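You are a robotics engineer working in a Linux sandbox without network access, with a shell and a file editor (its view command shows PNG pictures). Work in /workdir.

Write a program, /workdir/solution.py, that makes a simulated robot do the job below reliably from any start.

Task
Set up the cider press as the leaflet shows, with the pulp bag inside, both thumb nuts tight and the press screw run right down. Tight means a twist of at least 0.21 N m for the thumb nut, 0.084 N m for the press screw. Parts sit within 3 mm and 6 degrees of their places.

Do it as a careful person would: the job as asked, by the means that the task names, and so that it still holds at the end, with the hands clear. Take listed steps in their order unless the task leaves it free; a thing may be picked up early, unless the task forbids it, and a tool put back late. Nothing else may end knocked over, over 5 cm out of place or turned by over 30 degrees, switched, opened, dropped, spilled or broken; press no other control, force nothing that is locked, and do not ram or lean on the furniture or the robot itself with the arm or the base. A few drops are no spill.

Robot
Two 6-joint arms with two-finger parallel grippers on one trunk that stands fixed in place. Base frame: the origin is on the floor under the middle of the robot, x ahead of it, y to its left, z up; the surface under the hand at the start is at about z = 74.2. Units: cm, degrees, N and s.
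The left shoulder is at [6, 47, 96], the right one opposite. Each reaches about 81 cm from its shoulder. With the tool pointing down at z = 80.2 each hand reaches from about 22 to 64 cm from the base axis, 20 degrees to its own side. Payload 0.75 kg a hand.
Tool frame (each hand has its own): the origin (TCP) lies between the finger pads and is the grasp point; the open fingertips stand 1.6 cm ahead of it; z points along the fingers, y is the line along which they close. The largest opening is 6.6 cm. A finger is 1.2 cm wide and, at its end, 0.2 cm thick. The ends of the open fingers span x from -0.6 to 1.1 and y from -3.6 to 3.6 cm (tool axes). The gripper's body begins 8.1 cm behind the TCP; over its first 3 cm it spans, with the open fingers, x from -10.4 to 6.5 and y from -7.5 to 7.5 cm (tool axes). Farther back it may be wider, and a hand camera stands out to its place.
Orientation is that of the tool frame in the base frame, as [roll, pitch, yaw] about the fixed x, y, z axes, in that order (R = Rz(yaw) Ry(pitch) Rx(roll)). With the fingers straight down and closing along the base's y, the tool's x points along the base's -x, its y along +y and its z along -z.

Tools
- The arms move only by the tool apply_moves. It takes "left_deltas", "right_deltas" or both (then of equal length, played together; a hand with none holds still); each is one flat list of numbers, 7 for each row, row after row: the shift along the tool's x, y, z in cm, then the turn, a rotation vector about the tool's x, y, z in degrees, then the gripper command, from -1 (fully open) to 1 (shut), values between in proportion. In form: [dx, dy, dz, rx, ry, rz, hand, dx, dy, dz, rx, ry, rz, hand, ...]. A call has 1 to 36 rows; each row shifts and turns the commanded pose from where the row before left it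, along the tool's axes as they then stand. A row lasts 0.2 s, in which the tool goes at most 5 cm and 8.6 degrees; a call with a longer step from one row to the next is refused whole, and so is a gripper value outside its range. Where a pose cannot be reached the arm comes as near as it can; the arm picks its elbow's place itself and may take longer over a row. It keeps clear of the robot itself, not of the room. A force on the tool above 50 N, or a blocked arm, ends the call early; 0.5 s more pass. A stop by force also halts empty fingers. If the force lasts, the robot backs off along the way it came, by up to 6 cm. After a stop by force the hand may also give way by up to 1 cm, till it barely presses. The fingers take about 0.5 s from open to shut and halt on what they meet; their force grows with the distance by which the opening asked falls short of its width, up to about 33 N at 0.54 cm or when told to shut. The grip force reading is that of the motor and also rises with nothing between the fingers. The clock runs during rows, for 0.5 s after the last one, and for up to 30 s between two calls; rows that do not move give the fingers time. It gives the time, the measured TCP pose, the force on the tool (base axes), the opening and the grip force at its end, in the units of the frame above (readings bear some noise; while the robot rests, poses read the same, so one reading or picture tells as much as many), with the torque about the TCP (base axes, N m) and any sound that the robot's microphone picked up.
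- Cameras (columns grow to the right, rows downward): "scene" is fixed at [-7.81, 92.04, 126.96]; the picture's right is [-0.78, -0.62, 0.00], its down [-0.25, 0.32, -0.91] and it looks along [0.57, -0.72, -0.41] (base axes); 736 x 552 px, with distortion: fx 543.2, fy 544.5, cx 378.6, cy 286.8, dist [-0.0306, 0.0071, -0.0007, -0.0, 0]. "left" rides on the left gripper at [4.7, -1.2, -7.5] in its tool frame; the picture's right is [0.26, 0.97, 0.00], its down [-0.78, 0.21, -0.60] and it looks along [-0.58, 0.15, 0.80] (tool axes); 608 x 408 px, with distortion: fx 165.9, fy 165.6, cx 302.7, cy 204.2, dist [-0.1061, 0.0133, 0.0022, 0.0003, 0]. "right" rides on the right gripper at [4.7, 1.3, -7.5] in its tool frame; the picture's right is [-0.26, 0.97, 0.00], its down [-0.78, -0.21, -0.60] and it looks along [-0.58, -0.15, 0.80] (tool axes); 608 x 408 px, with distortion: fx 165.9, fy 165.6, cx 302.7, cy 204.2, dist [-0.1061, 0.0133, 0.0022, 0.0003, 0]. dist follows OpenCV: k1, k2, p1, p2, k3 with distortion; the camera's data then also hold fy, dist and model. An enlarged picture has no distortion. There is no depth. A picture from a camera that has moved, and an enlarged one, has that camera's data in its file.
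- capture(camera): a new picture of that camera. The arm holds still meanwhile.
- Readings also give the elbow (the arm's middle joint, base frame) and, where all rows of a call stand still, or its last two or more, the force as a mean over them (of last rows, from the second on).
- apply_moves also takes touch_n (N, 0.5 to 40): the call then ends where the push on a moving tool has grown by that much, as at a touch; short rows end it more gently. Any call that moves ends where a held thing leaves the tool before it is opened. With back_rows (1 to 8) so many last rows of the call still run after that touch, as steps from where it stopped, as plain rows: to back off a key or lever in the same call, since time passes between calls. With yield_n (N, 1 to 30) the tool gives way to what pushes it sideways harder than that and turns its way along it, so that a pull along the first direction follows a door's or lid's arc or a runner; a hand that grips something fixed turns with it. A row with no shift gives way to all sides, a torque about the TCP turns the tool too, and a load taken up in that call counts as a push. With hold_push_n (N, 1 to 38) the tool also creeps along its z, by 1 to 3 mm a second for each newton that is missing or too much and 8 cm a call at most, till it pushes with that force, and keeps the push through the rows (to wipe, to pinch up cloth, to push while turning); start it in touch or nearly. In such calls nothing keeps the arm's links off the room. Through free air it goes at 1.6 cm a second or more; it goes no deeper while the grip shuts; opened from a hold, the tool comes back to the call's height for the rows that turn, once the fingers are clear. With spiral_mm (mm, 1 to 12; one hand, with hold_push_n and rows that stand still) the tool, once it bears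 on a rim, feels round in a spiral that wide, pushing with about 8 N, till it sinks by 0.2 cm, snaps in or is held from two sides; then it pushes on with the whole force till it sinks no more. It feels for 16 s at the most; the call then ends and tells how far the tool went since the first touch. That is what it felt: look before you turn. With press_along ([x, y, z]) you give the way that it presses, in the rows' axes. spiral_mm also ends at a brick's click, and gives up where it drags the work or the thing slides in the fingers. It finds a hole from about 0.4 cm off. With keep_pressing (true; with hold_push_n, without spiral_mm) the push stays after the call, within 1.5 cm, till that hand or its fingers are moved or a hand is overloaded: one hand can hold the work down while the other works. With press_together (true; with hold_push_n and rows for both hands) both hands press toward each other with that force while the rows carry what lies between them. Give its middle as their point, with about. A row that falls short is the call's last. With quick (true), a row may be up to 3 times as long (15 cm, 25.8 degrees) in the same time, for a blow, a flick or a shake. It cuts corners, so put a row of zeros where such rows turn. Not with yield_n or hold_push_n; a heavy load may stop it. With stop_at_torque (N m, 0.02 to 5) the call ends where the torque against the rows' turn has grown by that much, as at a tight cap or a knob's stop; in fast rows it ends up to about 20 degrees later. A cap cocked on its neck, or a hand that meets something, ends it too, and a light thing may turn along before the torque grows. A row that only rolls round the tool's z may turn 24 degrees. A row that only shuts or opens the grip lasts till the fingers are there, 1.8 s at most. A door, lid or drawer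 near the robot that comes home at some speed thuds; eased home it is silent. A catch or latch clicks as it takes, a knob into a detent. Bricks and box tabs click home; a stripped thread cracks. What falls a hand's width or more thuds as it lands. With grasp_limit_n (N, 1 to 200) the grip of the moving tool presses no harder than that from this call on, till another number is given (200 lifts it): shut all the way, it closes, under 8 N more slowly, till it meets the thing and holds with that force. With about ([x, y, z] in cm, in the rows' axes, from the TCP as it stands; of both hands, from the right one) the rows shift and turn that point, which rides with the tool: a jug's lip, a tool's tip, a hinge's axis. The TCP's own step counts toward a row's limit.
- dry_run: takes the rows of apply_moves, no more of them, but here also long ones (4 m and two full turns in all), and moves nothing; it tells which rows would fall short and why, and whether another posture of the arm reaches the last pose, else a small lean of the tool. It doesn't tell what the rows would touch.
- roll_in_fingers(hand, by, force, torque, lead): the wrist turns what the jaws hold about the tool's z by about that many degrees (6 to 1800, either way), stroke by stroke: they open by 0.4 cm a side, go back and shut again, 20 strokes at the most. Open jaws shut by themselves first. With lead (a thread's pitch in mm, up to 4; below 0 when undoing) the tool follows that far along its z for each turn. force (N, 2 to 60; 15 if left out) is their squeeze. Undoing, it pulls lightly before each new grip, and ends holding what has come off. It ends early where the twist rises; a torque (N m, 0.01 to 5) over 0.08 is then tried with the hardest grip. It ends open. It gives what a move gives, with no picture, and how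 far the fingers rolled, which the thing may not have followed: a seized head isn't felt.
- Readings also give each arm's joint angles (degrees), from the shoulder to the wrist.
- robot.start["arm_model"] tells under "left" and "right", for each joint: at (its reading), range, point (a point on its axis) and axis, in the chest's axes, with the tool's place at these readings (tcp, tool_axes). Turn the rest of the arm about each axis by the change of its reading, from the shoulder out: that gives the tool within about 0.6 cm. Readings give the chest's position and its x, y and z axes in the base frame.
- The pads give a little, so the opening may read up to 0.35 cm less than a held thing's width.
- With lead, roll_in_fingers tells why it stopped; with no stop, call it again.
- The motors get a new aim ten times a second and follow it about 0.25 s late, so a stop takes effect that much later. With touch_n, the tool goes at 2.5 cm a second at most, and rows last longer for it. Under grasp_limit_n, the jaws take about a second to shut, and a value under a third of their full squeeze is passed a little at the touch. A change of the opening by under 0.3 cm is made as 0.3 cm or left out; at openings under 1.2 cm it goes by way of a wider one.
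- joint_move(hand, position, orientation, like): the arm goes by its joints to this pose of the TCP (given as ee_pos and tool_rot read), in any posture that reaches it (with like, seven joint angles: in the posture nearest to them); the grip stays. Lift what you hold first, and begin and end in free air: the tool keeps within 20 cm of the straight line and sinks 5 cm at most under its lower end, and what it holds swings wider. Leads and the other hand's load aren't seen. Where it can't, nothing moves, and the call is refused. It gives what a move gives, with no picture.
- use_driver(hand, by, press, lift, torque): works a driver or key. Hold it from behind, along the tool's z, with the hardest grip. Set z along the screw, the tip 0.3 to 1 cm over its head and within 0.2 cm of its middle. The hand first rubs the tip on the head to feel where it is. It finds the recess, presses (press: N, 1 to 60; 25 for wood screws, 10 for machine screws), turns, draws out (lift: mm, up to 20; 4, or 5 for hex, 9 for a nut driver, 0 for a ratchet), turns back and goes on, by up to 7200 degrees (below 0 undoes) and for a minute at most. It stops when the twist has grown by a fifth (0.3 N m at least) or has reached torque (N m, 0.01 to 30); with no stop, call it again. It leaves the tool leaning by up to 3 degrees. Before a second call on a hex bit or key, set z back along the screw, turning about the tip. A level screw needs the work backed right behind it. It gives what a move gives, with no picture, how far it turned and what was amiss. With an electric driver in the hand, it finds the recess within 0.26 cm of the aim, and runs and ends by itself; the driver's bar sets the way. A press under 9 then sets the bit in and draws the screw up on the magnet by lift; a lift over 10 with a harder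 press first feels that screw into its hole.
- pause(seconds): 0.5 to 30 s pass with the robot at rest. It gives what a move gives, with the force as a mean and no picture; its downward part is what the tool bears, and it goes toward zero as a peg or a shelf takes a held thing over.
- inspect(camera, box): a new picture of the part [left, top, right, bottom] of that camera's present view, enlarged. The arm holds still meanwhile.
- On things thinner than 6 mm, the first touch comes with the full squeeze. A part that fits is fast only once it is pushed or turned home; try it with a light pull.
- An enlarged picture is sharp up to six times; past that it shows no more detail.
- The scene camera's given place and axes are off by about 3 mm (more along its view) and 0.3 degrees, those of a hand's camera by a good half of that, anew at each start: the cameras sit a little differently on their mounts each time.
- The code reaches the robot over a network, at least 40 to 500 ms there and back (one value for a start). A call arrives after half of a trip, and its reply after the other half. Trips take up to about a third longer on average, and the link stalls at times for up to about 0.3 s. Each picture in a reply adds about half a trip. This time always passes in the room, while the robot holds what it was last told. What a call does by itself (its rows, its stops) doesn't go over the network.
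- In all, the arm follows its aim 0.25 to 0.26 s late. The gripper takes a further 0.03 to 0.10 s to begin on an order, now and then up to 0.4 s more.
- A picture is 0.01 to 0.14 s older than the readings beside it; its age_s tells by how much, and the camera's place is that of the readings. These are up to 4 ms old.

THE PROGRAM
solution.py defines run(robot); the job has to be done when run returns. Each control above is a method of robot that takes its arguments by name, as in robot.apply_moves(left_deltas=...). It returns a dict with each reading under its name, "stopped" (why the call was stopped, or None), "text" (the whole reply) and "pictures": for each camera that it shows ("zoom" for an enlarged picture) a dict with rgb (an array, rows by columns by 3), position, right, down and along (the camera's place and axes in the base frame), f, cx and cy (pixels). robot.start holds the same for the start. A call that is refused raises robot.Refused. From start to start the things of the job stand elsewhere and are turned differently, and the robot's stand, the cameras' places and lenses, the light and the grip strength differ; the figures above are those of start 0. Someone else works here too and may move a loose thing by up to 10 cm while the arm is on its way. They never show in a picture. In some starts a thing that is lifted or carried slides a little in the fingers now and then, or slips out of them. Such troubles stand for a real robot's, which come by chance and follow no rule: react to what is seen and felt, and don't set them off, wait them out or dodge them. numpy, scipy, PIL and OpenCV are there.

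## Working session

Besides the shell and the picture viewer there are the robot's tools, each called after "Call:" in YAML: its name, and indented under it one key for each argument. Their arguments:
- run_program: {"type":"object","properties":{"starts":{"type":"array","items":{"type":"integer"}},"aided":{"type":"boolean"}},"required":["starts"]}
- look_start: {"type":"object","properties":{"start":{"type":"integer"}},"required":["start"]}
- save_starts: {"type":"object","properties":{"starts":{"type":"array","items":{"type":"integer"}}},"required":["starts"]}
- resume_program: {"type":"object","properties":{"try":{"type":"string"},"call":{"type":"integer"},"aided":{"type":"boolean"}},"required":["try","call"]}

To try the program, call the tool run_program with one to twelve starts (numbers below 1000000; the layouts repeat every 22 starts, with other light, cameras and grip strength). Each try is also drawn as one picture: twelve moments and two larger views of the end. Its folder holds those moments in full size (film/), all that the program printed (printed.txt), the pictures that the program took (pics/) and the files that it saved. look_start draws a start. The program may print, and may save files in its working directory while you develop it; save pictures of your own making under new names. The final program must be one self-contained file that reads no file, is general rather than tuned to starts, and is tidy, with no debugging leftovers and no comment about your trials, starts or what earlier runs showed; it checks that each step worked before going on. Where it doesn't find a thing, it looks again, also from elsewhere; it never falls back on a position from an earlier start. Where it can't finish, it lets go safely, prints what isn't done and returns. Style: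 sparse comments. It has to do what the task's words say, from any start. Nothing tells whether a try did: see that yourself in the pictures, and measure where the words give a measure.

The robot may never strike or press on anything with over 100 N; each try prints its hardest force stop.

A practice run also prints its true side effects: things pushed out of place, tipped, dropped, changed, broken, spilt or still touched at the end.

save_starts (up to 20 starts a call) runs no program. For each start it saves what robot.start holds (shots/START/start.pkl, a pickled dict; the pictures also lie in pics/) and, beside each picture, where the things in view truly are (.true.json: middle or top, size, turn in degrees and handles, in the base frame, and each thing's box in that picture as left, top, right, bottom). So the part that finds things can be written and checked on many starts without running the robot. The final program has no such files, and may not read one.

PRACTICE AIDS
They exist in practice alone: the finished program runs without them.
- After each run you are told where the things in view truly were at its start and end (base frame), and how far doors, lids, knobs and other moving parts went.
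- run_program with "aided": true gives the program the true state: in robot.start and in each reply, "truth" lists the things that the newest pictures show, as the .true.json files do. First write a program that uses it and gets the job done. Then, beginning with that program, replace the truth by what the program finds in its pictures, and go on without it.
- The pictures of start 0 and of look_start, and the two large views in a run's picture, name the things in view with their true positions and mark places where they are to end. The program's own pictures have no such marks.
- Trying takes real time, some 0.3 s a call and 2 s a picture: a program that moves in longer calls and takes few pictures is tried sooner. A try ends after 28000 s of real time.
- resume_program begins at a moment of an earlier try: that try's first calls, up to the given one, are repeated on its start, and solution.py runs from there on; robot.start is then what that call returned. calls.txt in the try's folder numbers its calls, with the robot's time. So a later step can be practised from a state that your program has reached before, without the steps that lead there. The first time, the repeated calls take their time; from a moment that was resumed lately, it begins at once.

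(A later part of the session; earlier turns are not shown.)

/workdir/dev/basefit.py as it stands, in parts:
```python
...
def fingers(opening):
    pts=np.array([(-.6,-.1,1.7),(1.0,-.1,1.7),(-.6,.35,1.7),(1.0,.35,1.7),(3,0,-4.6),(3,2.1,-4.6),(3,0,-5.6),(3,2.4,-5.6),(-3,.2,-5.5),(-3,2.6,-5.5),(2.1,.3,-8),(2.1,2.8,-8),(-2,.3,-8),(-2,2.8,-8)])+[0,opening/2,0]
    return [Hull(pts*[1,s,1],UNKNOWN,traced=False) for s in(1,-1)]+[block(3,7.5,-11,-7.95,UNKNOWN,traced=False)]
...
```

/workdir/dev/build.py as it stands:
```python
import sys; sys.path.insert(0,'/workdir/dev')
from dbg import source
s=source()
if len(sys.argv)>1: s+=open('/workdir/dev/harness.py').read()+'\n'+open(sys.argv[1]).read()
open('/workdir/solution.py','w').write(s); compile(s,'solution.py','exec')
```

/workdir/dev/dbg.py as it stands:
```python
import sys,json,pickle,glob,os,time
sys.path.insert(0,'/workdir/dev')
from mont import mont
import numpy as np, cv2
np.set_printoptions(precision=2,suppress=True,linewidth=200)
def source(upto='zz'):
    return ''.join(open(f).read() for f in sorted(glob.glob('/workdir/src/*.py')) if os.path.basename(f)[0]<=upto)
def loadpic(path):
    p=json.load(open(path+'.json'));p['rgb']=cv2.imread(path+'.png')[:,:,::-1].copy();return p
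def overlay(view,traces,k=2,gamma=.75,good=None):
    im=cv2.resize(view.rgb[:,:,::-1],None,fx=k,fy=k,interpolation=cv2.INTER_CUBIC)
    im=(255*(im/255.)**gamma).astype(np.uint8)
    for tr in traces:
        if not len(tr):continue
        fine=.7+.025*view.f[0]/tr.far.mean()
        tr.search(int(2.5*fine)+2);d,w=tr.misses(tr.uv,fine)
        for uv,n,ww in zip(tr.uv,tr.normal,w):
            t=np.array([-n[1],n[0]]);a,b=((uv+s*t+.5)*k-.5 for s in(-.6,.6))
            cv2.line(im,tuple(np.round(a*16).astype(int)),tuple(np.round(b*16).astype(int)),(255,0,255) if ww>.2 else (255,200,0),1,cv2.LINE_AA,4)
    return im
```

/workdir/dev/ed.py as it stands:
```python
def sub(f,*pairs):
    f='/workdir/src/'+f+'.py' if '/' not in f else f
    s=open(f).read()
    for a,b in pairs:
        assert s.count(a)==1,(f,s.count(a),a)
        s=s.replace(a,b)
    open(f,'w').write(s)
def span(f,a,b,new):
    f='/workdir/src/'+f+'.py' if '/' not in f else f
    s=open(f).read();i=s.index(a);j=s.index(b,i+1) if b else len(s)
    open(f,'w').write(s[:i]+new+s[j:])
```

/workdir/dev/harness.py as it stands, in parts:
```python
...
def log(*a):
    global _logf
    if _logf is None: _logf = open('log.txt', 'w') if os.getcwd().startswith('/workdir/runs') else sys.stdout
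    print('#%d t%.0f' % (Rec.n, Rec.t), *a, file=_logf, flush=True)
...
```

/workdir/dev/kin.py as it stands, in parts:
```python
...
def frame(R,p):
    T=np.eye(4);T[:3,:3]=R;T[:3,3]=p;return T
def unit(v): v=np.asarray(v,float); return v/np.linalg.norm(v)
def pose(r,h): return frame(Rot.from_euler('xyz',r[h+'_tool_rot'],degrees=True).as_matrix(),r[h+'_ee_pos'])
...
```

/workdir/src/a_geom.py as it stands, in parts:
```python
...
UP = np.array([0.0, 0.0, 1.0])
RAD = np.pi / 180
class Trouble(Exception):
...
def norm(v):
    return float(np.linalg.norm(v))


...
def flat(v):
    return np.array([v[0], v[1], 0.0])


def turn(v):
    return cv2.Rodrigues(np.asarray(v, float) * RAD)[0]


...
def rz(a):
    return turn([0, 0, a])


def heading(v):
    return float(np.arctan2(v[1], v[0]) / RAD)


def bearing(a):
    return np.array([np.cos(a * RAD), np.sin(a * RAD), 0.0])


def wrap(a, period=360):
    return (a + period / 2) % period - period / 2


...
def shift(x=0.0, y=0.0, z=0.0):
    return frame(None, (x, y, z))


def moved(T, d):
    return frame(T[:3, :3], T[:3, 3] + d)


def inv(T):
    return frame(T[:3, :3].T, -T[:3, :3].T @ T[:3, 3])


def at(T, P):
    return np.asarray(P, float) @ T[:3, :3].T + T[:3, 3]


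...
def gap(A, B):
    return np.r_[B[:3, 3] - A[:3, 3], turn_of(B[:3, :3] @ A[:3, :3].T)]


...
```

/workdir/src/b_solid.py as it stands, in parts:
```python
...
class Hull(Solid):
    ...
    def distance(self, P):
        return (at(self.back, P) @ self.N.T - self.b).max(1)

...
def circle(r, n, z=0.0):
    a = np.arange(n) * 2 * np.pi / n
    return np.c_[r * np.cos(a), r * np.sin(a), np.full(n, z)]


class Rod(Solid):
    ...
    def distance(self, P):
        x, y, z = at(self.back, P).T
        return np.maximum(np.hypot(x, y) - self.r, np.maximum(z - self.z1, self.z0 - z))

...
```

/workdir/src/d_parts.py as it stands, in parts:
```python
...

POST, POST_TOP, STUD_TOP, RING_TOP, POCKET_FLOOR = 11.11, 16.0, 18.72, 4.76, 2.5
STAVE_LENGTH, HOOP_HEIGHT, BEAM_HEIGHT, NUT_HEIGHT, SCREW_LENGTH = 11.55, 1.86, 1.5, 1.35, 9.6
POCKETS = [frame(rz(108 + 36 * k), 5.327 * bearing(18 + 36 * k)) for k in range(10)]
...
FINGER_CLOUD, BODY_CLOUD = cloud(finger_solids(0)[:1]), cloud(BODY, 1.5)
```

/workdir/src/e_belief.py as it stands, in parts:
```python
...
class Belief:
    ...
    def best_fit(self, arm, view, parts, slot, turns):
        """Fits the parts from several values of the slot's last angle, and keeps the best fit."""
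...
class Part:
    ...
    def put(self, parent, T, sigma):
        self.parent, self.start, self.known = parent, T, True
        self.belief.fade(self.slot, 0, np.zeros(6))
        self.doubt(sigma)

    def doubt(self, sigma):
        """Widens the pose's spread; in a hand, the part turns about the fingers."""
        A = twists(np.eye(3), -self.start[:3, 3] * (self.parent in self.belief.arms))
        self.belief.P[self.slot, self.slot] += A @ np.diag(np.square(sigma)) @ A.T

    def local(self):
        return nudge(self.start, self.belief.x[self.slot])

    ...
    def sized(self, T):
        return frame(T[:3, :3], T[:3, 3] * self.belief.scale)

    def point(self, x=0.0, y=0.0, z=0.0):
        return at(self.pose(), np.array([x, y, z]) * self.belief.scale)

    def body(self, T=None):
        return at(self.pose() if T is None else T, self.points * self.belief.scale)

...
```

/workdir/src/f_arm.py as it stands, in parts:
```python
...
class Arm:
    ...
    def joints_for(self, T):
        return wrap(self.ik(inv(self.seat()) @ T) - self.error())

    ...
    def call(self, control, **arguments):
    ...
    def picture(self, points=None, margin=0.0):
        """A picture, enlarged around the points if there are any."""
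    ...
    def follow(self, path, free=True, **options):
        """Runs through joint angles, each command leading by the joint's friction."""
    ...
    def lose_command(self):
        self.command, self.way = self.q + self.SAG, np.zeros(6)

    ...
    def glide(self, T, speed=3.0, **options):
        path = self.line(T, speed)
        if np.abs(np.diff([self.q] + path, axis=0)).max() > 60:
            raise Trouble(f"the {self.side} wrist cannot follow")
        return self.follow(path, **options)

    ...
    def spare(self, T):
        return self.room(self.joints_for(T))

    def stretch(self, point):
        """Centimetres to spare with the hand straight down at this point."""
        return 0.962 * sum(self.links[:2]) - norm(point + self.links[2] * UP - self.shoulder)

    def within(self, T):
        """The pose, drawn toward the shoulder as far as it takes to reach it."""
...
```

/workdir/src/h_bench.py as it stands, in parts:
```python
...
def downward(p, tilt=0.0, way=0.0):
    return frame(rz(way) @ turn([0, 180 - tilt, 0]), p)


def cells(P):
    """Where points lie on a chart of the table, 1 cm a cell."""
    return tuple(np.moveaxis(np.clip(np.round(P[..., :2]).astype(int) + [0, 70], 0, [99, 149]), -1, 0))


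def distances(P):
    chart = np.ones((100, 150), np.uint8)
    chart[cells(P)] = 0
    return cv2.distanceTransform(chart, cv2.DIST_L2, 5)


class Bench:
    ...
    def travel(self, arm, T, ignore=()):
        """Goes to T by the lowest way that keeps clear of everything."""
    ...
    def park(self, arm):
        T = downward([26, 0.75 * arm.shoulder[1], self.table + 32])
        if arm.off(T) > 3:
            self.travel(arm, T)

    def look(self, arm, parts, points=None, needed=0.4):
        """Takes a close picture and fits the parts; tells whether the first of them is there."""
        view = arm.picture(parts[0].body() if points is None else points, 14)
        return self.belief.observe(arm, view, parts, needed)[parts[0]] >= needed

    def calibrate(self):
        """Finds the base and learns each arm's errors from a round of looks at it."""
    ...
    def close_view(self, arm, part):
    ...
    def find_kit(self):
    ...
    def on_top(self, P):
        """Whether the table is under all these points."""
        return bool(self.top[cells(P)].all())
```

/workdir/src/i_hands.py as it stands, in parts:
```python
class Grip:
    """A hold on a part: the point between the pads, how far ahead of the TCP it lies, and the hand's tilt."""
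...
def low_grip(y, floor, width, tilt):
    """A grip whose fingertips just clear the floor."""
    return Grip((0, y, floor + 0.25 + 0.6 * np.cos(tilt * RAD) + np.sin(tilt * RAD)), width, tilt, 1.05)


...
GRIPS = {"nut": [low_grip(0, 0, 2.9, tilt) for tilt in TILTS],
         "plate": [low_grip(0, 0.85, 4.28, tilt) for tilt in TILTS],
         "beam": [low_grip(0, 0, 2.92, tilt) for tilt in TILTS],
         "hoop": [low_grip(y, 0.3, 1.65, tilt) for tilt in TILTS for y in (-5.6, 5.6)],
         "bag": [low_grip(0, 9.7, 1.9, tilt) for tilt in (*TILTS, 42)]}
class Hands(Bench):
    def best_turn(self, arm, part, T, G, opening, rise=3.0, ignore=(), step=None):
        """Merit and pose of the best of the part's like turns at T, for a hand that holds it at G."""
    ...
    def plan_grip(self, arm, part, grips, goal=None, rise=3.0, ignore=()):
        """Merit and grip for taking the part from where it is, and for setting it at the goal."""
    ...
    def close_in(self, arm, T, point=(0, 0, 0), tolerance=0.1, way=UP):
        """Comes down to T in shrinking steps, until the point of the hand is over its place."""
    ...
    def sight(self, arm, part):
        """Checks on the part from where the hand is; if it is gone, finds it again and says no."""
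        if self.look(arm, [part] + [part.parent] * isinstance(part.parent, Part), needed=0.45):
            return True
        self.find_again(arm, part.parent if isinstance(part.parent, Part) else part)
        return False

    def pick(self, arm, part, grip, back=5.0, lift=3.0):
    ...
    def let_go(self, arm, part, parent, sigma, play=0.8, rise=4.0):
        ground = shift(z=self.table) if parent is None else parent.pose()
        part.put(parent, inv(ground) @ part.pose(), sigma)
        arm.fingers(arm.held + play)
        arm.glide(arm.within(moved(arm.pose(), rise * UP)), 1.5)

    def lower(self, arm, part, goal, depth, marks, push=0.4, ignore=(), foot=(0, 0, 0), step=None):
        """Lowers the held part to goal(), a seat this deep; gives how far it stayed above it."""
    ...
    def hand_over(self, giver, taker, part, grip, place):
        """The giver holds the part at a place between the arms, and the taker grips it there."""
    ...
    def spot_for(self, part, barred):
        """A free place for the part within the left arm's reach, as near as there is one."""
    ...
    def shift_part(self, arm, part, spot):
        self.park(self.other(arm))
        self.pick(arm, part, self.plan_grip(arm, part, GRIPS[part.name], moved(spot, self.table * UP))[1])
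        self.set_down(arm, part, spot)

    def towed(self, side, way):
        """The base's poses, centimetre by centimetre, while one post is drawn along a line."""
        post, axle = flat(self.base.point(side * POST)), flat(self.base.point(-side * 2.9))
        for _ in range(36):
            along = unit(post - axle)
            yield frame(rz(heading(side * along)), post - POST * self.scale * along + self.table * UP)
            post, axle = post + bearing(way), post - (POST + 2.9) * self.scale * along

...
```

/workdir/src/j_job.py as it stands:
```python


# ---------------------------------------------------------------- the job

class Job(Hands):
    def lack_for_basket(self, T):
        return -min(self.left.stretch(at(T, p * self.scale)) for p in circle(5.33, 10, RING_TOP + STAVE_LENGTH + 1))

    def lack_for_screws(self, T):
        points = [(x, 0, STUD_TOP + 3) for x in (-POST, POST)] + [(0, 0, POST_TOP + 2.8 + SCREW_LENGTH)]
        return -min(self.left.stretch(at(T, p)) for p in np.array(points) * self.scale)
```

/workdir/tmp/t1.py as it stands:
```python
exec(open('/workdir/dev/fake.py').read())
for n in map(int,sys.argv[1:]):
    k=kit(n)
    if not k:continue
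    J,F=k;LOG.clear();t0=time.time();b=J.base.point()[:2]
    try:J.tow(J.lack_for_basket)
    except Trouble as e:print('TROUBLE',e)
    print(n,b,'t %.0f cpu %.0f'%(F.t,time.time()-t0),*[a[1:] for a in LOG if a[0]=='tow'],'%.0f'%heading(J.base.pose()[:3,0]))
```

```bash
cd /workdir; export OMP_NUM_THREADS=1 OPENBLAS_NUM_THREADS=1; grep "^#" runs/013_start0/replies.txt | sed -n '71p;287p'; rm -rf runs/00[2-9]*/ob runs/01[01]*/ob; python3 - <<'E'
import sys;sys.path.insert(0,'dev')
from ed import *
sub('d_parts',("POST, POST_TOP, STUD_TOP, RING_TOP, POCKET_FLOOR = 11.11, 16.0, 18.72, 4.76, 2.5","POST, POST_TOP, STUD_TOP, RING_TOP, POCKET_FLOOR, RIM = 11.11, 16.0, 18.72, 4.76, 2.5, 9.1"))
span('i_hands',"    def towed(self",None,'''    def towed(self, hitch, way):
        """The base's poses, centimetre by centimetre, while its rim is drawn along a line at this bearing."""
        rim, axle = (flat(self.base.point(*r * bearing(hitch))) for r in (RIM, -3.5))
        for _ in range(36):
            along = unit(rim - axle)
            yield frame(rz(heading(along) - hitch), rim - RIM * self.scale * along + self.table * UP)
            rim, axle = rim + bearing(way), rim - (RIM + 3.5) * self.scale * along

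    def rim_hold(self, T, hitch, flip):
        """The left hand on the rim of a base at T, leaning as far as its reach demands."""
        tip = at(T, (RIM * bearing(hitch) + 2.6 * UP) * self.scale)
        for lean in range(0, 26, 2):
            R = turn(lean * bearing(heading(tip - self.left.shoulder) - 90)) @ T[:3, :3]
            E = frame(R, tip) @ downward((0, 0, 1.65), 0, hitch + flip)
            if self.left.spare(moved(E, 3 * UP)) > 6:
                break
        return E

    def tows(self, lack):
        """Ways to draw the base until nothing lacks, the cheapest first, with the parts that must make way."""
        costs = {self.plate: 1.5, self.hoop: 2, self.beam: 2, self.bag: 2, **dict.fromkeys(self.nuts, 1)}
        things = [p for p in self.belief.parts if p.known and p.parent is None and p is not self.base]
        home, now, found = heading(self.left.shoulder - self.base.point()), distances(self.base.body()), []
        for hitch in (*range(-165, -100, 12), *range(-75, -10, 12), *range(15, 80, 12), *range(105, 170, 12)):
            facing = heading(self.base.pose()[:3, 0]) + hitch
            for way in facing + np.arange(-50, 51, 10) if abs(wrap(facing - home)) < 75 else ():
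                track = list(self.towed(hitch, way))
                end = next((k for k, T in enumerate(track) if lack(T) < -0.8), None)
                if not end:
                    continue
                swept = np.concatenate([self.base.body(T) for T in track[1:end + 1]])
                lane = distances(swept)
                blockers = [p for p in things if lane[cells(p.body())].min() < min(2.2, now[cells(p.body())].min())]
                if self.on_top(swept) and all(p in costs for p in blockers):
                    found += [(sum(costs[p] for p in moving) + end / 15 + abs(way - facing) / 40, hitch, track[:end + 1], moving, swept)
                              for moving in (blockers, blockers + [self.bag])[:1 + (self.bag in set(things) - set(blockers))]]
        return sorted(found, key=lambda tow: tow[0])

    def plan_tow(self, lack):
        left, base = self.left, self.base
        aboard = [base, self.right] + [p for p in self.belief.parts if p.parent is base]
        for _, hitch, track, blockers, swept in self.tows(lack):
            choices = []
            for flip in (-90, 90):
                poses = [self.rim_hold(T, hitch, flip) for T in track[::3] + track[-1:]]
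                own = min(base.distance(at(E, BODY_CLOUD), T) for E, T in zip(poses, track[::3] + track[-1:]))
                choices.append((min(self.merit(left, E, aboard + blockers, 2.2) for E in poses) + 20 * min(own - 1.2, 0),
                                flip, np.concatenate([at(E, BODY_CLOUD) for E in poses])))
            merit, flip, hand = max(choices, key=lambda choice: choice[0])
            if merit < -5:
                continue
            moves, places = [], {part: part.start for part in blockers}
            for part in sorted(blockers, key=lambda p: -np.ptp(p.points[:, :2])):
                spot = self.spot_for(part, distances(np.r_[swept, hand[hand[:, 2] < part.body()[:, 2].max() + 2.5]]))
                if spot is None:
                    break
                moves.append((spot[0], part, spot[1]))
                part.start = spot[1]
            for part, start in places.items():
                part.start = start
            if len(moves) == len(blockers):
                return hitch, flip, track, moves
        raise Trouble("the base cannot be brought within reach")

    def draw(self, hitch, flip, track):
        """Draws the base along the track by its rim, making up for the arm's give."""
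        left, base = self.left, self.base
        poses = [self.rim_hold(T, hitch, flip) for T in track]
        stopped, lead = left.follow([left.joints_for(E) for E in poses[1:]], free=False), np.zeros(3)
        for _ in range(3):
            short = flat(gap(left.pose(), poses[-1]))
            log("towed", short, left.force, left.opening, gap(left.pose(), poses[-1])[2:])
            if stopped or not 0.6 < norm(short) < 7 - norm(lead):
                break
            lead += 0.9 * short
            stopped = left.follow([left.joints_for(moved(poses[-1], lead - t * short)) for t in (0.6, 0.3, 0)], free=False)
        tip = flat(at(left.pose(), [0, 0, 1]))
        T = track[int(np.argmin([norm(flat(E[:3, 3]) - tip) for E in poses]))]
        base.put(None, frame(T[:3, :3], tip - T[:3, :3] @ bearing(hitch) * RIM * self.scale), [1.5, 1.5, 0.1, 0.2, 0.2, 5])
        left.glide(left.pose(), 1.0, free=False)

    def tow(self, lack):
        """Draws the base toward the left arm until lack(its pose) is gone."""
        left, base = self.left, self.base
        for _ in range(6):
            if lack(base.pose()) <= 0.5:
                return
            hitch, flip, track, moves = self.plan_tow(lack)
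            log("tow", hitch, len(track), track[-1][:3, 3], flip, [(a.side, p.name, s[:2, 3]) for a, p, s in moves])
            for move in moves:
                self.shift_part(*move)
            self.park(self.right)
            left.fingers(2.2)
            self.travel(left, moved(self.rim_hold(base.pose(), hitch, flip), 3.5 * UP))
            if not self.sight(left, base) or norm(base.point() - track[0][:3, 3]) > 1.5:
                continue
            self.close_in(left, moved(self.rim_hold(base.pose(), hitch, flip), 1.8 * UP), tolerance=0.25)
            self.close_in(left, self.rim_hold(base.pose(), hitch, flip), tolerance=0.25)
            left.fingers(0)
            log("rim", left.opening)
            self.draw(hitch, flip, track)
            left.fingers(2.2)
            left.glide(left.within(moved(left.pose(), 4 * UP)), 1.5)
            self.close_view(left, base)
            self.belief.best_fit(left, left.picture(base.body(), 24), [base], base.slot, sorted(range(-90, 90, 9), key=abs))
            self.sight(left, base)
            log("base at", base.point(), heading(base.pose()[:3, 0]), heading(track[-1][:3, 0]), lack(base.pose()))
        raise Trouble("the base does not come within reach")
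''')
sub('i_hands',('low_grip(y, 0.3, 1.65, tilt)','low_grip(y, 0.65, 1.65, tilt)'))
open('src/j_job.py','w').write('''

# ---------------------------------------------------------------- the job

STAVE_SIDE = Grip((0, 0, STAVE_LENGTH - 6.5), 0.96, 62, play=2.0)
STAVE_TOP = Grip((0, 0, STAVE_LENGTH - 0.3), 0.96, 15, way=180, play=2.0)
BASKET_TOP = POCKET_FLOOR + STAVE_LENGTH + 0.23


class Job(Hands):
    def lack(self, T):
        """Centimetres by which the left arm falls short of the work on a base at T."""
        points = [*circle(5.33, 10, RING_TOP + STAVE_LENGTH + 1), (-POST, 0, STUD_TOP + 3), (POST, 0, STUD_TOP + 3),
                  (0, 0, POST_TOP + 2.8 + SCREW_LENGTH)]
        return -min(map(self.left.stretch, at(T, np.array(points) * self.scale)))

    def mount(self, part, seat, depth, marks=(), push=0.4):
        """Lowers the part in the left hand to its seat on the base, lets go and checks it."""
        left, base = self.left, self.base
        self.lower(left, part, lambda: base.pose() @ base.sized(seat), depth * self.scale, [base, *marks], push)
        self.let_go(left, part, base, [0.15, 0.15, 0.3, 1.5, 1.5, 2])
        seen = self.look(left, [part, base])
        log("mounted", part.name, seen, part.local()[:3, 3] / self.scale - seat[:3, 3], part.local()[:3, 2] / RAD)

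    def take(self, part, seat, depth):
        goal = self.base.pose() @ self.base.sized(seat)
        self.pick(self.left, part, self.plan_grip(self.left, part, GRIPS[part.name], goal, depth + 1.5)[1])

    def next_stave(self):
        G, opening = STAVE_SIDE.pose(self.scale), STAVE_SIDE.opening(self.scale)
        racked = [stave for stave in self.staves if stave.parent is self.rack]
        return max(racked, key=lambda stave: self.best_turn(self.right, stave, stave.pose(), G, opening)[0])

    def fit_stave(self, pocket):
        stave = self.next_stave()
        self.pick(self.right, stave, STAVE_SIDE, lift=3.5)
        self.hand_over(self.right, self.left, stave, STAVE_TOP, frame(rz(100), [28, 2, self.table + 18.5]))
        self.travel(self.right, moved(self.right.pose(), [0, -10, 0]))
        self.mount(stave, pocket @ shift(z=POCKET_FLOOR), RING_TOP - POCKET_FLOOR)

    def fit_hoop(self):
        seat = shift(z=BASKET_TOP - HOOP_HEIGHT)
        self.take(self.hoop, seat, 1.63)
        self.mount(self.hoop, seat, 1.63)

    def fit_bag(self):
        seat = shift(z=2.3)
        self.take(self.bag, seat, BASKET_TOP - 2.3)
        self.mount(self.bag, seat, BASKET_TOP - 2.3, [self.hoop])

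    def fit_plate(self):
        seat = shift(z=11.9)
        self.take(self.plate, seat, BASKET_TOP - 11.9)
        self.mount(self.plate, seat, BASKET_TOP - 11.9, [self.hoop])

    def fit_beam(self):
        seat = shift(z=POST_TOP)
        self.take(self.beam, seat, STUD_TOP - POST_TOP)
        self.mount(self.beam, seat, STUD_TOP - POST_TOP)
''')
sub('/workdir/tmp/t1.py',("J.lack_for_basket","J.lack"))
E
python3 tmp/t1.py 0 1 2 3 4 6 7 8 9 10 11 2>&1 | sed 's/array//g' | cut -c1-260
```

```text
#71 apply_moves real 126 cpu 20 rss 285 {'right_deltas': 14}
#287 inspect real 467 cpu 49 rss 285 {'camera': 'left', 'box': [156, 0, 445, 193]}
0 [60.87  7.21] t 126 cpu 4 (-129, 22, ([44.62, 20.52, 74.24]), 90, [('left', 'beam', ([41., 43.])), ('left', 'plate', ([53., 39.])), ('left', 'nut', ([34., 12.]))]) -90
1 [52.51  7.95] t 81 cpu 2 (-117, 16, ([38.95, 14.37, 73.43]), 90, [('left', 'beam', ([33., 35.])), ('left', 'nut', ([28.,  7.]))]) -88
2 [52.62 11.76] t 62 cpu 3 (-51, 14, ([43.32, 18.9 , 73.9 ]), -90, [('left', 'nut', ([32.,  7.]))]) -165
3 [54.27 -4.16] t 148 cpu 5 (-105, 24, ([38.48, 10.33, 74.57]), 90, [('left', 'beam', ([34., 37.])), ('left', 'plate', ([45., 51.])), ('left', 'bag', ([56., 22.])), ('left', 'nut', ([28., -5.]))]) -123
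4 [47.57 -3.72] t 127 cpu 4 (-129, 21, ([35.92, 12.06, 74.42]), 90, [('left', 'beam', ([33., 35.])), ('left', 'plate', ([54., 49.])), ('left', 'nut', ([25.,  2.]))]) -107
6 [51.8   2.34] t 84 cpu 2 (-117, 16, ([41.53, 13.16, 73.56]), 90, [('left', 'nut', ([28., 10.])), ('left', 'nut', ([31., -3.]))]) -110
7 [47.   -2.24] t 126 cpu 4 (-105, 18, ([36.37,  8.16, 73.89]), 90, [('left', 'beam', ([33., 34.])), ('left', 'nut', ([40., 24.])), ('left', 'nut', ([53., 15.]))]) -124
8 [58.53  6.74] t 123 cpu 5 (-129, 21, ([44.21, 20.56, 74.04]), 90, [('left', 'plate', ([35.,  1.])), ('left', 'bag', ([60., 33.])), ('left', 'nut', ([32., 12.]))]) -96
9 [48.49 -1.28] t 118 cpu 4 (-105, 19, ([35.49,  9.03, 73.48]), 90, [('left', 'plate', ([42., 30.])), ('left', 'nut', ([26., -6.])), ('left', 'nut', ([35., 23.]))]) -118
10 [55.42  0.78] t 153 cpu 5 (-129, 24, ([37.76, 15.52, 73.26]), 90, [('left', 'beam', ([35., 47.])), ('left', 'plate', ([51., 32.])), ('left', 'nut', ([30., -2.])), ('left', 'nut', ([28.,  5.]))]) -91
11 [52.11  2.84] t 59 cpu 2 (-129, 22, ([34.04, 13.53, 73.99]), 90, [('left', 'plate', ([44., 31.]))]) -82
```

```bash
cd /workdir; cat >> src/j_job.py <<'E'

    def fit_nut(self, nut, side):
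        left, base = self.left, self.base
        seat = shift(side * POST, 0, STUD_TOP - 0.3)
        self.pick(left, nut, GRIPS["nut"][0])
        self.lower(left, nut, lambda: base.pose() @ base.sized(seat), 0.3, [base, self.beam], 0.3)
        nut.put(base, inv(base.pose()) @ nut.pose(), [0.1, 0.1, 0.5, 2, 2, 0])
        for _ in range(3):
            reply = left.call("roll_in_fingers", hand="left", by=1440, force=15, torque=0.3, lead=1.25)
            left.lose_command()
            log("rolled", left.pose()[:3, 3], left.q, left.opening, left.force)
            nut.doubt([0.1, 0.1, 0.5, 2, 2, 0])
            self.look(left, [nut, self.beam, base])
            log("nut", nut.local()[:3, 3] / self.scale, nut.local()[:3, 2] / RAD)
        left.fingers(4.5)
        left.glide(left.within(moved(left.pose(), 3 * UP)))
E
cat > dev/m_b.py <<'E'
N=int(os.getcwd().split('start')[-1].split('_')[0]) if 'start' in os.getcwd() else -1
STAGES=[('kit',lambda J:(J.calibrate(),J.find_kit())),('tow',lambda J:J.tow(J.lack))]
if N in (6,1):STAGES+=[('beam',lambda J:J.fit_beam()),('nut0',lambda J:J.fit_nut(max(J.nuts,key=lambda n:J.left.stretch(n.point())),1))]
else:STAGES+=[('s%d'%k,lambda J,k=k:J.fit_stave(POCKETS[k])) for k in range(3)]
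E
python3 dev/build.py dev/m_b.py; cat > dev/lg.sh <<'E'
#!/bin/bash
# lg.sh run from-pattern [grep -v pattern]
sed -n "/$2/,\$p" /workdir/runs/$1/log.txt | sed 's/dq .* F/F/; s/array//g; s/  */ /g; s/\[ /[/g; s/ \]/]/g' | grep -v "${3:-^$}" | cut -c1-${4:-230}
E
chmod +x dev/lg.sh
```

```text
(no output)
```

Call:
run_program:
  starts: [6,1,11,2]
  aided: true

```text
start 6: the program ran to its end; ended at 640 s after 267 calls; force stops 0; side effects: none; picture: runs/014_start6/film.png
truly, at the start (base frame, cm): press base middle [51.4, 2.2, 82.7], turned -104.0 degrees; oak stave middle [35.1, -22.6, 80.1], turned -97.0 degrees; oak stave middle [34.4, -27.8, 80.1], turned -97.0 degrees; oak stave middle [33.7, -32.9, 80.1], turned -97.0 degrees; oak stave middle [33.0, -38.1, 80.1], turned -97.0 degrees; oak stave middle [32.4, -43.3, 80.1], turned -97.0 degrees; oak stave middle [42.5, -23.6, 80.1], turned -97.0 degrees; oak stave middle [41.8, -28.7, 80.1], turned -97.0 degrees; oak stave middle [41.1, -33.9, 80.1], turned -97.0 degrees; oak stave middle [40.4, -39.1, 80.1], turned -97.0 degrees; oak stave middle [39.8, -44.3, 80.1], turned -97.0 degrees; top hoop middle [54.2, 41.3, 74.5], turned 59.0 degrees; pulp bag middle [56.0, 26.7, 79.3], turned -90.0 degrees; pressing plate middle [38.8, 37.8, 74.9], turned 94.0 degrees; crossbeam middle [28.5, 31.9, 74.5], turned -86.0 degrees; thumb nut middle [34.3, 13.6, 74.3], turned -140.0 degrees
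truly, at the end (base frame, cm): press base middle [40.4, 13.1, 82.7], turned -98.0 degrees; oak stave middle [35.1, -22.6, 80.1], turned -97.0 degrees; oak stave middle [34.4, -27.8, 80.1], turned -97.0 degrees; oak stave middle [33.7, -32.9, 80.1], turned -97.0 degrees; oak stave middle [33.0, -38.1, 80.1], turned -97.0 degrees; oak stave middle [32.4, -43.3, 80.1], turned -97.0 degrees; oak stave middle [42.5, -23.6, 80.1], turned -97.0 degrees; oak stave middle [41.8, -28.7, 80.1], turned -97.0 degrees; oak stave middle [41.1, -33.9, 80.1], turned -97.0 degrees; oak stave middle [40.4, -39.1, 80.1], turned -97.0 degrees; oak stave middle [39.8, -44.3, 80.1], turned -97.0 degrees; top hoop middle [54.2, 41.3, 74.5], turned 59.0 degrees; pulp bag middle [56.0, 26.7, 79.3], turned -90.0 degrees; pressing plate middle [38.8, 37.8, 74.9], turned 94.0 degrees; crossbeam middle [41.2, 13.0, 89.8], turned -98.0 degrees; thumb nut middle [42.7, 23.6, 91.1], turned -25.0 degrees

start 1: the program ran to its end; ended at 407 s after 190 calls; force stops 0; side effects: none; picture: runs/014_start1/film.png
truly, at the start (base frame, cm): press base middle [52.5, 7.9, 82.4], turned -89.0 degrees; oak stave middle [33.3, -12.5, 79.9], turned -98.0 degrees; oak stave middle [32.6, -17.7, 79.9], turned -98.0 degrees; oak stave middle [31.9, -22.8, 79.9], turned -98.0 degrees; oak stave middle [31.2, -28.0, 79.9], turned -98.0 degrees; oak stave middle [30.5, -33.1, 79.9], turned -98.0 degrees; oak stave middle [40.7, -13.5, 79.9], turned -98.0 degrees; oak stave middle [40.0, -18.7, 79.9], turned -98.0 degrees; oak stave middle [39.3, -23.8, 79.9], turned -98.0 degrees; oak stave middle [38.6, -29.0, 79.9], turned -98.0 degrees; oak stave middle [37.9, -34.1, 79.9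], turned -98.0 degrees; top hoop middle [53.6, 55.7, 74.3], turned 44.0 degrees; pulp bag middle [58.7, 27.2, 79.1], turned -85.0 degrees; pressing plate middle [47.2, 32.5, 74.7], turned 85.0 degrees; crossbeam middle [33.4, 32.3, 74.3], turned 102.0 degrees; thumb nut middle [32.3, 14.9, 74.1], turned -19.0 degrees
truly, at the end (base frame, cm): press base middle [38.4, 14.9, 82.4], turned -78.0 degrees; oak stave middle [33.3, -12.5, 79.9], turned -98.0 degrees; oak stave middle [32.6, -17.7, 79.9], turned -98.0 degrees; oak stave middle [31.9, -22.8, 79.9], turned -98.0 degrees; oak stave middle [31.2, -28.0, 79.9], turned -98.0 degrees; oak stave middle [30.5, -33.1, 79.9], turned -98.0 degrees; oak stave middle [40.7, -13.5, 79.9], turned -98.0 degrees; oak stave middle [40.0, -18.7, 79.9], turned -98.0 degrees; oak stave middle [39.3, -23.8, 79.9], turned -98.0 degrees; oak stave middle [38.6, -29.0, 79.9], turned -98.0 degrees; oak stave middle [37.9, -34.1, 79.9], turned -98.0 degrees; top hoop middle [53.6, 55.7, 74.3], turned 44.0 degrees; pulp bag middle [58.7, 27.2, 79.1], turned -85.0 degrees; pressing plate middle [47.2, 32.5, 74.7], turned 85.0 degrees; crossbeam middle [39.1, 15.0, 89.5], turned 101.0 degrees; thumb nut middle [41.3, 4.6, 91.3], turned 27.0 degrees

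start 11: the program ran to its end; ended at 241 s after 134 calls; force stops 1, the hardest at 58 N; side effects: cp stave1 is still touched; picture: runs/014_start11/film.png
truly, at the start (base frame, cm): press base middle [51.3, 2.7, 83.5], turned -82.0 degrees; oak stave middle [31.8, -19.9, 80.9], turned -82.0 degrees; oak stave middle [32.5, -25.3, 80.9], turned -82.0 degrees; oak stave middle [33.2, -30.7, 80.9], turned -82.0 degrees; oak stave middle [33.9, -36.1, 80.9], turned -82.0 degrees; oak stave middle [34.6, -41.5, 80.9], turned -82.0 degrees; oak stave middle [39.5, -18.9, 80.9], turned -82.0 degrees; oak stave middle [40.2, -24.3, 80.9], turned -82.0 degrees; oak stave middle [40.9, -29.7, 80.9], turned -82.0 degrees; oak stave middle [41.6, -35.1, 80.9], turned -82.0 degrees; oak stave middle [42.3, -40.4, 80.9], turned -82.0 degrees; top hoop middle [52.8, 41.9, 75.0], turned 38.0 degrees; pulp bag middle [56.8, 25.1, 80.1], turned 139.0 degrees; pressing plate middle [31.7, 15.5, 75.5], turned -14.0 degrees; crossbeam middle [36.6, 46.7, 75.0], turned 87.0 degrees; thumb nut middle [29.3, -0.3, 74.8], turned -78.0 degrees
truly, at the end (base frame, cm): press base middle [40.7, 10.5, 83.5], turned -75.0 degrees; oak stave middle [33.0, -18.3, 81.0], turned -84.0 degrees; oak stave middle [32.7, -24.7, 80.9], turned -85.0 degrees; oak stave middle [32.8, -30.4, 81.0], turned -85.0 degrees; oak stave middle [33.2, -35.9, 81.1], turned -85.0 degrees; oak stave middle [33.7, -41.1, 81.0], turned -85.0 degrees; oak stave middle [40.0, -18.7, 80.9], turned -85.0 degrees; oak stave middle [40.6, -24.3, 81.0], turned -85.0 degrees; oak stave middle [40.7, -29.6, 81.0], turned -85.0 degrees; oak stave middle [40.7, -35.2, 81.0], turned -85.0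 degrees; oak stave middle [41.3, -40.5, 81.0], turned -85.0 degrees; top hoop middle [52.8, 41.9, 75.0], turned 38.0 degrees; pulp bag middle [56.8, 25.1, 80.1], turned 139.0 degrees; pressing plate middle [44.6, 30.9, 75.5], turned 6.0 degrees; crossbeam middle [36.6, 46.7, 75.0], turned 87.0 degrees; thumb nut middle [29.3, -0.3, 74.8], turned -78.0 degrees
TROUBLE s0 Trouble('the right arm was stopped')

start 2: the program ran to its end; ended at 267 s after 146 calls; force stops 0; side effects: cp stave10 is still touched; picture: runs/014_start2/film.png
truly, at the start (base frame, cm): press base middle [51.8, 10.3, 83.3], turned -10.0 degrees; oak stave middle [24.3, -15.6, 80.7], turned -78.0 degrees; oak stave middle [25.4, -20.9, 80.7], turned -78.0 degrees; oak stave middle [26.5, -26.1, 80.7], turned -78.0 degrees; oak stave middle [27.6, -31.3, 80.7], turned -78.0 degrees; oak stave middle [28.7, -36.6, 80.7], turned -78.0 degrees; oak stave middle [31.8, -14.1, 80.7], turned -78.0 degrees; oak stave middle [32.9, -19.3, 80.7], turned -78.0 degrees; oak stave middle [34.0, -24.5, 80.7], turned -78.0 degrees; oak stave middle [35.1, -29.8, 80.7], turned -78.0 degrees; oak stave middle [36.2, -35.0, 80.7], turned -78.0 degrees; top hoop middle [26.8, 56.7, 74.9], turned 154.0 degrees; pulp bag middle [38.7, 36.7, 79.9], turned 176.0 degrees; pressing plate middle [46.5, 57.5, 75.3], turned 9.0 degrees; crossbeam middle [22.9, 23.2, 74.9], turned -76.0 degrees; thumb nut middle [31.3, -1.0, 74.7], turned 18.0 degrees
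truly, at the end (base frame, cm): press base middle [42.2, 17.1, 83.3], turned 11.0 degrees; oak stave middle [22.9, -2.4, 81.7], turned -59.0 degrees; oak stave middle [23.5, -6.4, 80.8], turned -62.0 degrees; oak stave middle [31.7, -41.8, 74.5], turned 10.0 degrees; oak stave middle [20.8, -27.8, 74.5], turned 36.0 degrees; oak stave middle [39.7, -32.2, 74.5], turned -4.0 degrees; oak stave middle [28.2, -10.3, 77.6], turned -5.0 degrees; oak stave middle [30.0, -2.6, 82.1], turned -64.0 degrees; oak stave middle [32.6, -7.5, 82.0], turned -63.0 degrees; oak stave middle [35.4, -14.1, 82.6], turned -59.0 degrees; oak stave middle [26.8, 2.8, 98.4], turned -55.0 degrees; top hoop middle [26.8, 56.7, 74.9], turned 154.0 degrees; pulp bag middle [38.7, 36.7, 79.9], turned 176.0 degrees; pressing plate middle [46.5, 57.5, 75.3], turned 9.0 degrees; crossbeam middle [22.9, 23.2, 74.9], turned -76.0 degrees; thumb nut middle [31.3, -1.0, 74.7], turned 18.0 degrees
TROUBLE s0 Trouble('the stave does not show in the right hand')
```

```bash
cd /workdir; dev/lg.sh 014_start1 " rim " "close_in" 330 | grep -v " mv .*F \[-\?[0-5]\. -\?[0-5]\. -\?[0-5]\.\]"; echo; dev/lg.sh 014_start2 "STAGE tow" "^ \|close_in"
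```

```text
#129 t219 rim 0.49
#130 t223 mv l 15 [33.3 18.17 78.47] err [2.09 -0.02 1.04] F [13. -6. -1.] 
#130 t223 towed [-2.09 0.01 0.] [12.6 -6. -0.8] 0.33 [-1.03 1.82 2.47 -1.51]
#131 t224 mv l 3 [31.59 18.37 78.52] err [2.25 0.17 1.08] F [11. -1. 3.] 
#131 t224 towed [-0.37 -0.18 0.] [11.3 -1.3 3.2] 0.33 [-1.08 2.11 2.26 -2.54]
#136 t235 ob 72 l f300 base 0.87 [-0.06 0.32 0.01 0.01 -0.03 3.19]
#136 t235 ob 73 l f300 base 0.47 [-0.04 0.31 -0.05 0.17 0.22 2.71]
#136 t235 ob 74 l f300 base 0.82 [-0.06 0.33 0.02 -0.03 -0.06 -5.78]
#136 t235 ob 75 l f300 base 0.38 [0. 0. 0. 0. 0. 0.]
#136 t235 ob 76 l f300 base 0.39 [0. 0. 0. 0. 0. 0.]
#136 t235 ob 77 l f300 base 0.57 [-0.06 0.33 0.01 -0.09 0.19 -5.83]
#136 t235 ob 78 l f300 base 0.44 [-0.05 0.31 -0.04 0.01 0.32 4.96]
#136 t235 ob 79 l f300 base 0.57 [-0.06 0.32 0. 0. 0.14 3.18]
#136 t235 ob 80 l f300 base 0.62 [-0.06 0.32 0.02 -0.04 -0.07 3.2]
#136 t235 ob 81 l f300 base 0.48 [-0.07 0.3 -0.01 0.12 -0.07 8.96]
#136 t235 ob 82 l f300 base 0.63 [-0.06 0.32 0.02 -0.05 -0.07 -5.7]
#136 t235 ob 83 l f300 base 0.39 [0. 0. 0. 0. 0. 0.]
#136 t235 ob 84 l f300 base 0.41 [-0.07 0.27 -0.06 0.29 0.06 -4.84]
#136 t235 ob 85 l f300 base 0.57 [-0.06 0.33 0. 0.04 0.07 -5.8]
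#136 t235 ob 86 l f300 base 0.57 [-0.06 0.32 0.03 -0.14 -0.12 12.15]
#136 t235 ob 87 l f300 base 0.57 [-0.07 0.32 0.01 -0.05 -0.02 3.21]
#136 t235 ob 88 l f300 base 0.56 [-0.06 0.32 0.01 0.01 -0.06 3.23]
#136 t235 ob 89 l f300 base 0.44 [-0.09 0.3 0.01 -0.12 -0.42 7.96]
#136 t235 ob 90 l f300 base 0.56 [-0.06 0.32 0.02 -0.19 -0.01 -5.86]
#136 t235 ob 91 l f300 base 0.37 [0. 0. 0. 0. 0. 0.]
#137 t235 ob 92 l f341 base 0.91 [0. 0. 0. -0.02 -0.01 0.]
#137 t235 base at [39.4 14.93 73.4] -85.2077436060511 -88.38502398272976 -0.6654480173674457
#137 t235 STAGE tow
#140 t246 ob 93 l f203 beam 1.00 [-0. 0.01 0.04 0.03 0.03 0.04]
#143 t249 ob 94 l f185 beam 0.98 [0. -0.01 -0. 0.03 0.08 -0.01]
#146 t254 grip beam 2.74 2.786702970869729
#149 t262 ob 95 l f177 beam 0.96 [-0.07 0.03 0.01 -0.09 1.29 -0.32] base 0.94 [-0.05 0.01 -0.05 0.01 0.07 -0.02]
#152 t265 ob 96 l f177 beam 0.96 [0. -0. -0. -0.03 0.06 0.07] base 0.92 [0.01 -0. -0.01 0.01 0.02 0.03]
#159 t276 lower beam 0 1.7690030651010744 2.5958329043718016 [-0.07 0.09 -0. 0.21 0.24 0.17] [0.2 -0.7 -1.5]
#160 t278 mv l 6 [39.49 14.8 90.67] err [0.07 -0.11 0.49] F [-2. 2. 12.] 
#160 t278 seated beam 0.0894997903803727 [-0.07 0.11 -0. 0.31 0.16 0.23] [-1.7 1.7 12.4]
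#163 t281 ob 97 l f194 beam 0.94 [0.02 0.02 0.05 0.36 0.11 0.09] base 0.94 [0. 0. 0.01 0.03 -0.04 0.02]
#163 t281 mounted beam True [0.11 0.09 0.13] [0.02 -0.01 57.3]
#163 t281 STAGE beam
#166 t290 ob 98 l f927 nut 0.93 [-0.02 0.01 -0.05 0.11 0.24 0.]
#169 t294 ob 99 l f934 nut 0.92 [-0.01 -0.01 -0. 0.15 0.12 -0.]
#172 t298 grip nut 2.61 2.7680365762634254
#175 t308 ob 100 l f745 nut 0.96 [0.1 -0.03 -0.04 -0.71 -2.4 0.01] base 1.00 [0.01 -0.07 -0.04 -0.07 0.03 -0.08] beam 1.00 [0.03 -0.09 -0.1 -0. 0.05 0.12]
#178 t312 ob 101 l f806 nut 0.93 [0. 0. -0.01 0.01 0.06 0.01] base 0.93 [0.01 -0.05 -0.01 -0.06 -0. -0.03] beam 1.00 [0.01 -0.03 -0.01 -0.04 0.06 0.01]
#181 t317 mv l 5 [40.33 4.23 92.67] err [0.07 -0.08 0.07] F [4. -7. 1.] 
#181 t317 lower nut 0 -0.23027758014565336 0.3 [-0.06 0.08 0. 0.41 0.31 0.09] [4.5 -7.1 0.9]
#182 t319 seated nut -0.24499513801421813 [-0.06 0.08 0. 0.06 0.09 0.1] [-2.5 3. -0.4]
#183 t377 ! roll_in_fingers fingers rolled: 701.0 | strokes: 7 | stopped: the twist at the wrist rose to the torque asked for
#183 t377 rolled [40.51 4.53 90.53] [-51.01 46.56 47.27 -0.03 87.04 33.48] 4.12 [-0.6 2.4 -0.9]
#184 t377 ob 102 l f766 nut 0.94 [0.27 0.22 -0.32 1.7 2.03 0.11] beam 0.44 [0.1 -0.01 -0.01 0.03 -0.12 0.16] base 0.27 [0.14 -0. -0.01 -0.02 -0.1 0.11]
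#184 t377 nut [10.98 0.24 17.8] [1.83 1.89 57.24]
#185 t390 ! roll_in_fingers fingers rolled: 0.0 | strokes: 2 | stopped: the twist at the wrist rose to the torque asked for
#185 t390 rolled [40.49 4.51 90.56] [-51.04 46.61 47.05 0.15 87.08 34.35] 4.55 [1.3 -0.9 1.1]
#186 t390 ob 103 l f779 nut 0.96 [-0.04 0.04 0.07 0.27 0.01 0.09] beam 0.43 [0.02 0.03 -0.01 -0.12 0.01 -0.03] base 0.62 [0.02 0.04 -0.08 0.02 0.12 0.1]
#186 t390 nut [10.96 0.13 17.96] [2.07 1.76 57.23]
#187 t403 ! roll_in_fingers fingers rolled: 0.0 | strokes: 2 | stopped: the twist at the wrist rose to the torque asked for
#187 t403 rolled [40.47 4.48 90.41] [-51.04 46.69 47.28 0.17 86.77 35.75] 4.59 [1.7 -3.1 0.9]
#188 t403 ob 104 l f767 nut 0.96 [0.03 0.08 0.05 1.35 -1.02 0.01] beam 0.42 [-0.01 -0. -0.01 0.02 0.02 0.06] base 0.00 [-0.02 0. -0.01 0.01 0.02 0.05]
#188 t403 nut [10.88 0.17 18.03] [3.32 0.61 57.2]
#190 t407 STAGE nut0

#129 t231 STAGE tow
#131 t242 mv r 36 [39.88 -37.83 81.91] err [0.31 0.31 -0.23] F [-2. 1. 2.] 
#132 t242 ob 81 r f312 stave 0.92 [-0.01 0.16 0.04 -0.13 -0.18 -0.19] rack 0.91 [0.01 0.18 0.16 0.53 0.08 -0.11]
#133 t244 mv r 4 [38.31 -36.28 81.11] err [-0.22 0.16 0.01] F [3. 0. -2.] 
#134 t245 mv r 3 [38.27 -36.04 80.88] err [0.02 -0.04 0.07] F [3. -1. -2.] 
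#135 t245 ob 82 r f256 stave 0.95 [-0.01 -0.05 -0.03 -0.26 -0.09 0.14] rack 0.95 [-0.01 -0.04 -0.05 -0.13 0.06 0.03]
#136 t247 mv r 4 [37.4 -34.88 79.93] err [-0.09 -0.06 -0.1] F [0. -0. 0.] 
#137 t249 mv r 3 [37.25 -34.37 79.72] err [0.04 0. -0.02] F [1. -0. 0.] 
#138 t250 grip stave 0.89 0.9442061979532035
#139 t252 mv r 6 [37.24 -34.18 83.04] err [-0.06 0.1 -0.21] F [2. 1. -6.] 
#141 t255 mv l 9 [27.74 3.91 109.77] err [0.06 0.12 -0.39] F [-2. 2. -1.] 
#142 t261 mv r 21 [33.27 -0.41 98.3] err [5.28 -2.43 0.98] F [9. -10. 14.] 
#143 t263 ! apply_moves stops so far: 1 | stopped in row 7 (right hand): the arm was blocked (hand on something outside); the commanded pose is now the measured one
#143 t263 mv r 9 [32.51 0.23 98.72] err [4.52 -1.79 1.39] F [-0. 1. -1.] stopped in row 7 (right hand): the arm was blocked (hand on something outside); the commanded pose is now the measured one
#144 t266 ! apply_moves heard: thud, thud, thud, thud | stops so far: 1
#144 t266 mv r 8 [27.84 1.76 96.95] err [-0.15 -0.27 -0.37] F [-0. -1. 0.] 
#145 t267 ! apply_moves stops so far: 1
#145 t267 mv r 3 [28.04 2.11 97.38] err [0.05 0.09 0.05] F [-1. -1. -0.] 
#146 t267 ob 83 l f629 stave 0.40 [0. 0. 0. 0. 0. 0.]
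#146 t267 TROUBLE Trouble('the stave does not show in the right hand') Traceback (most recent call last):
<run_path>.Trouble: the stave does not show in the right hand
```

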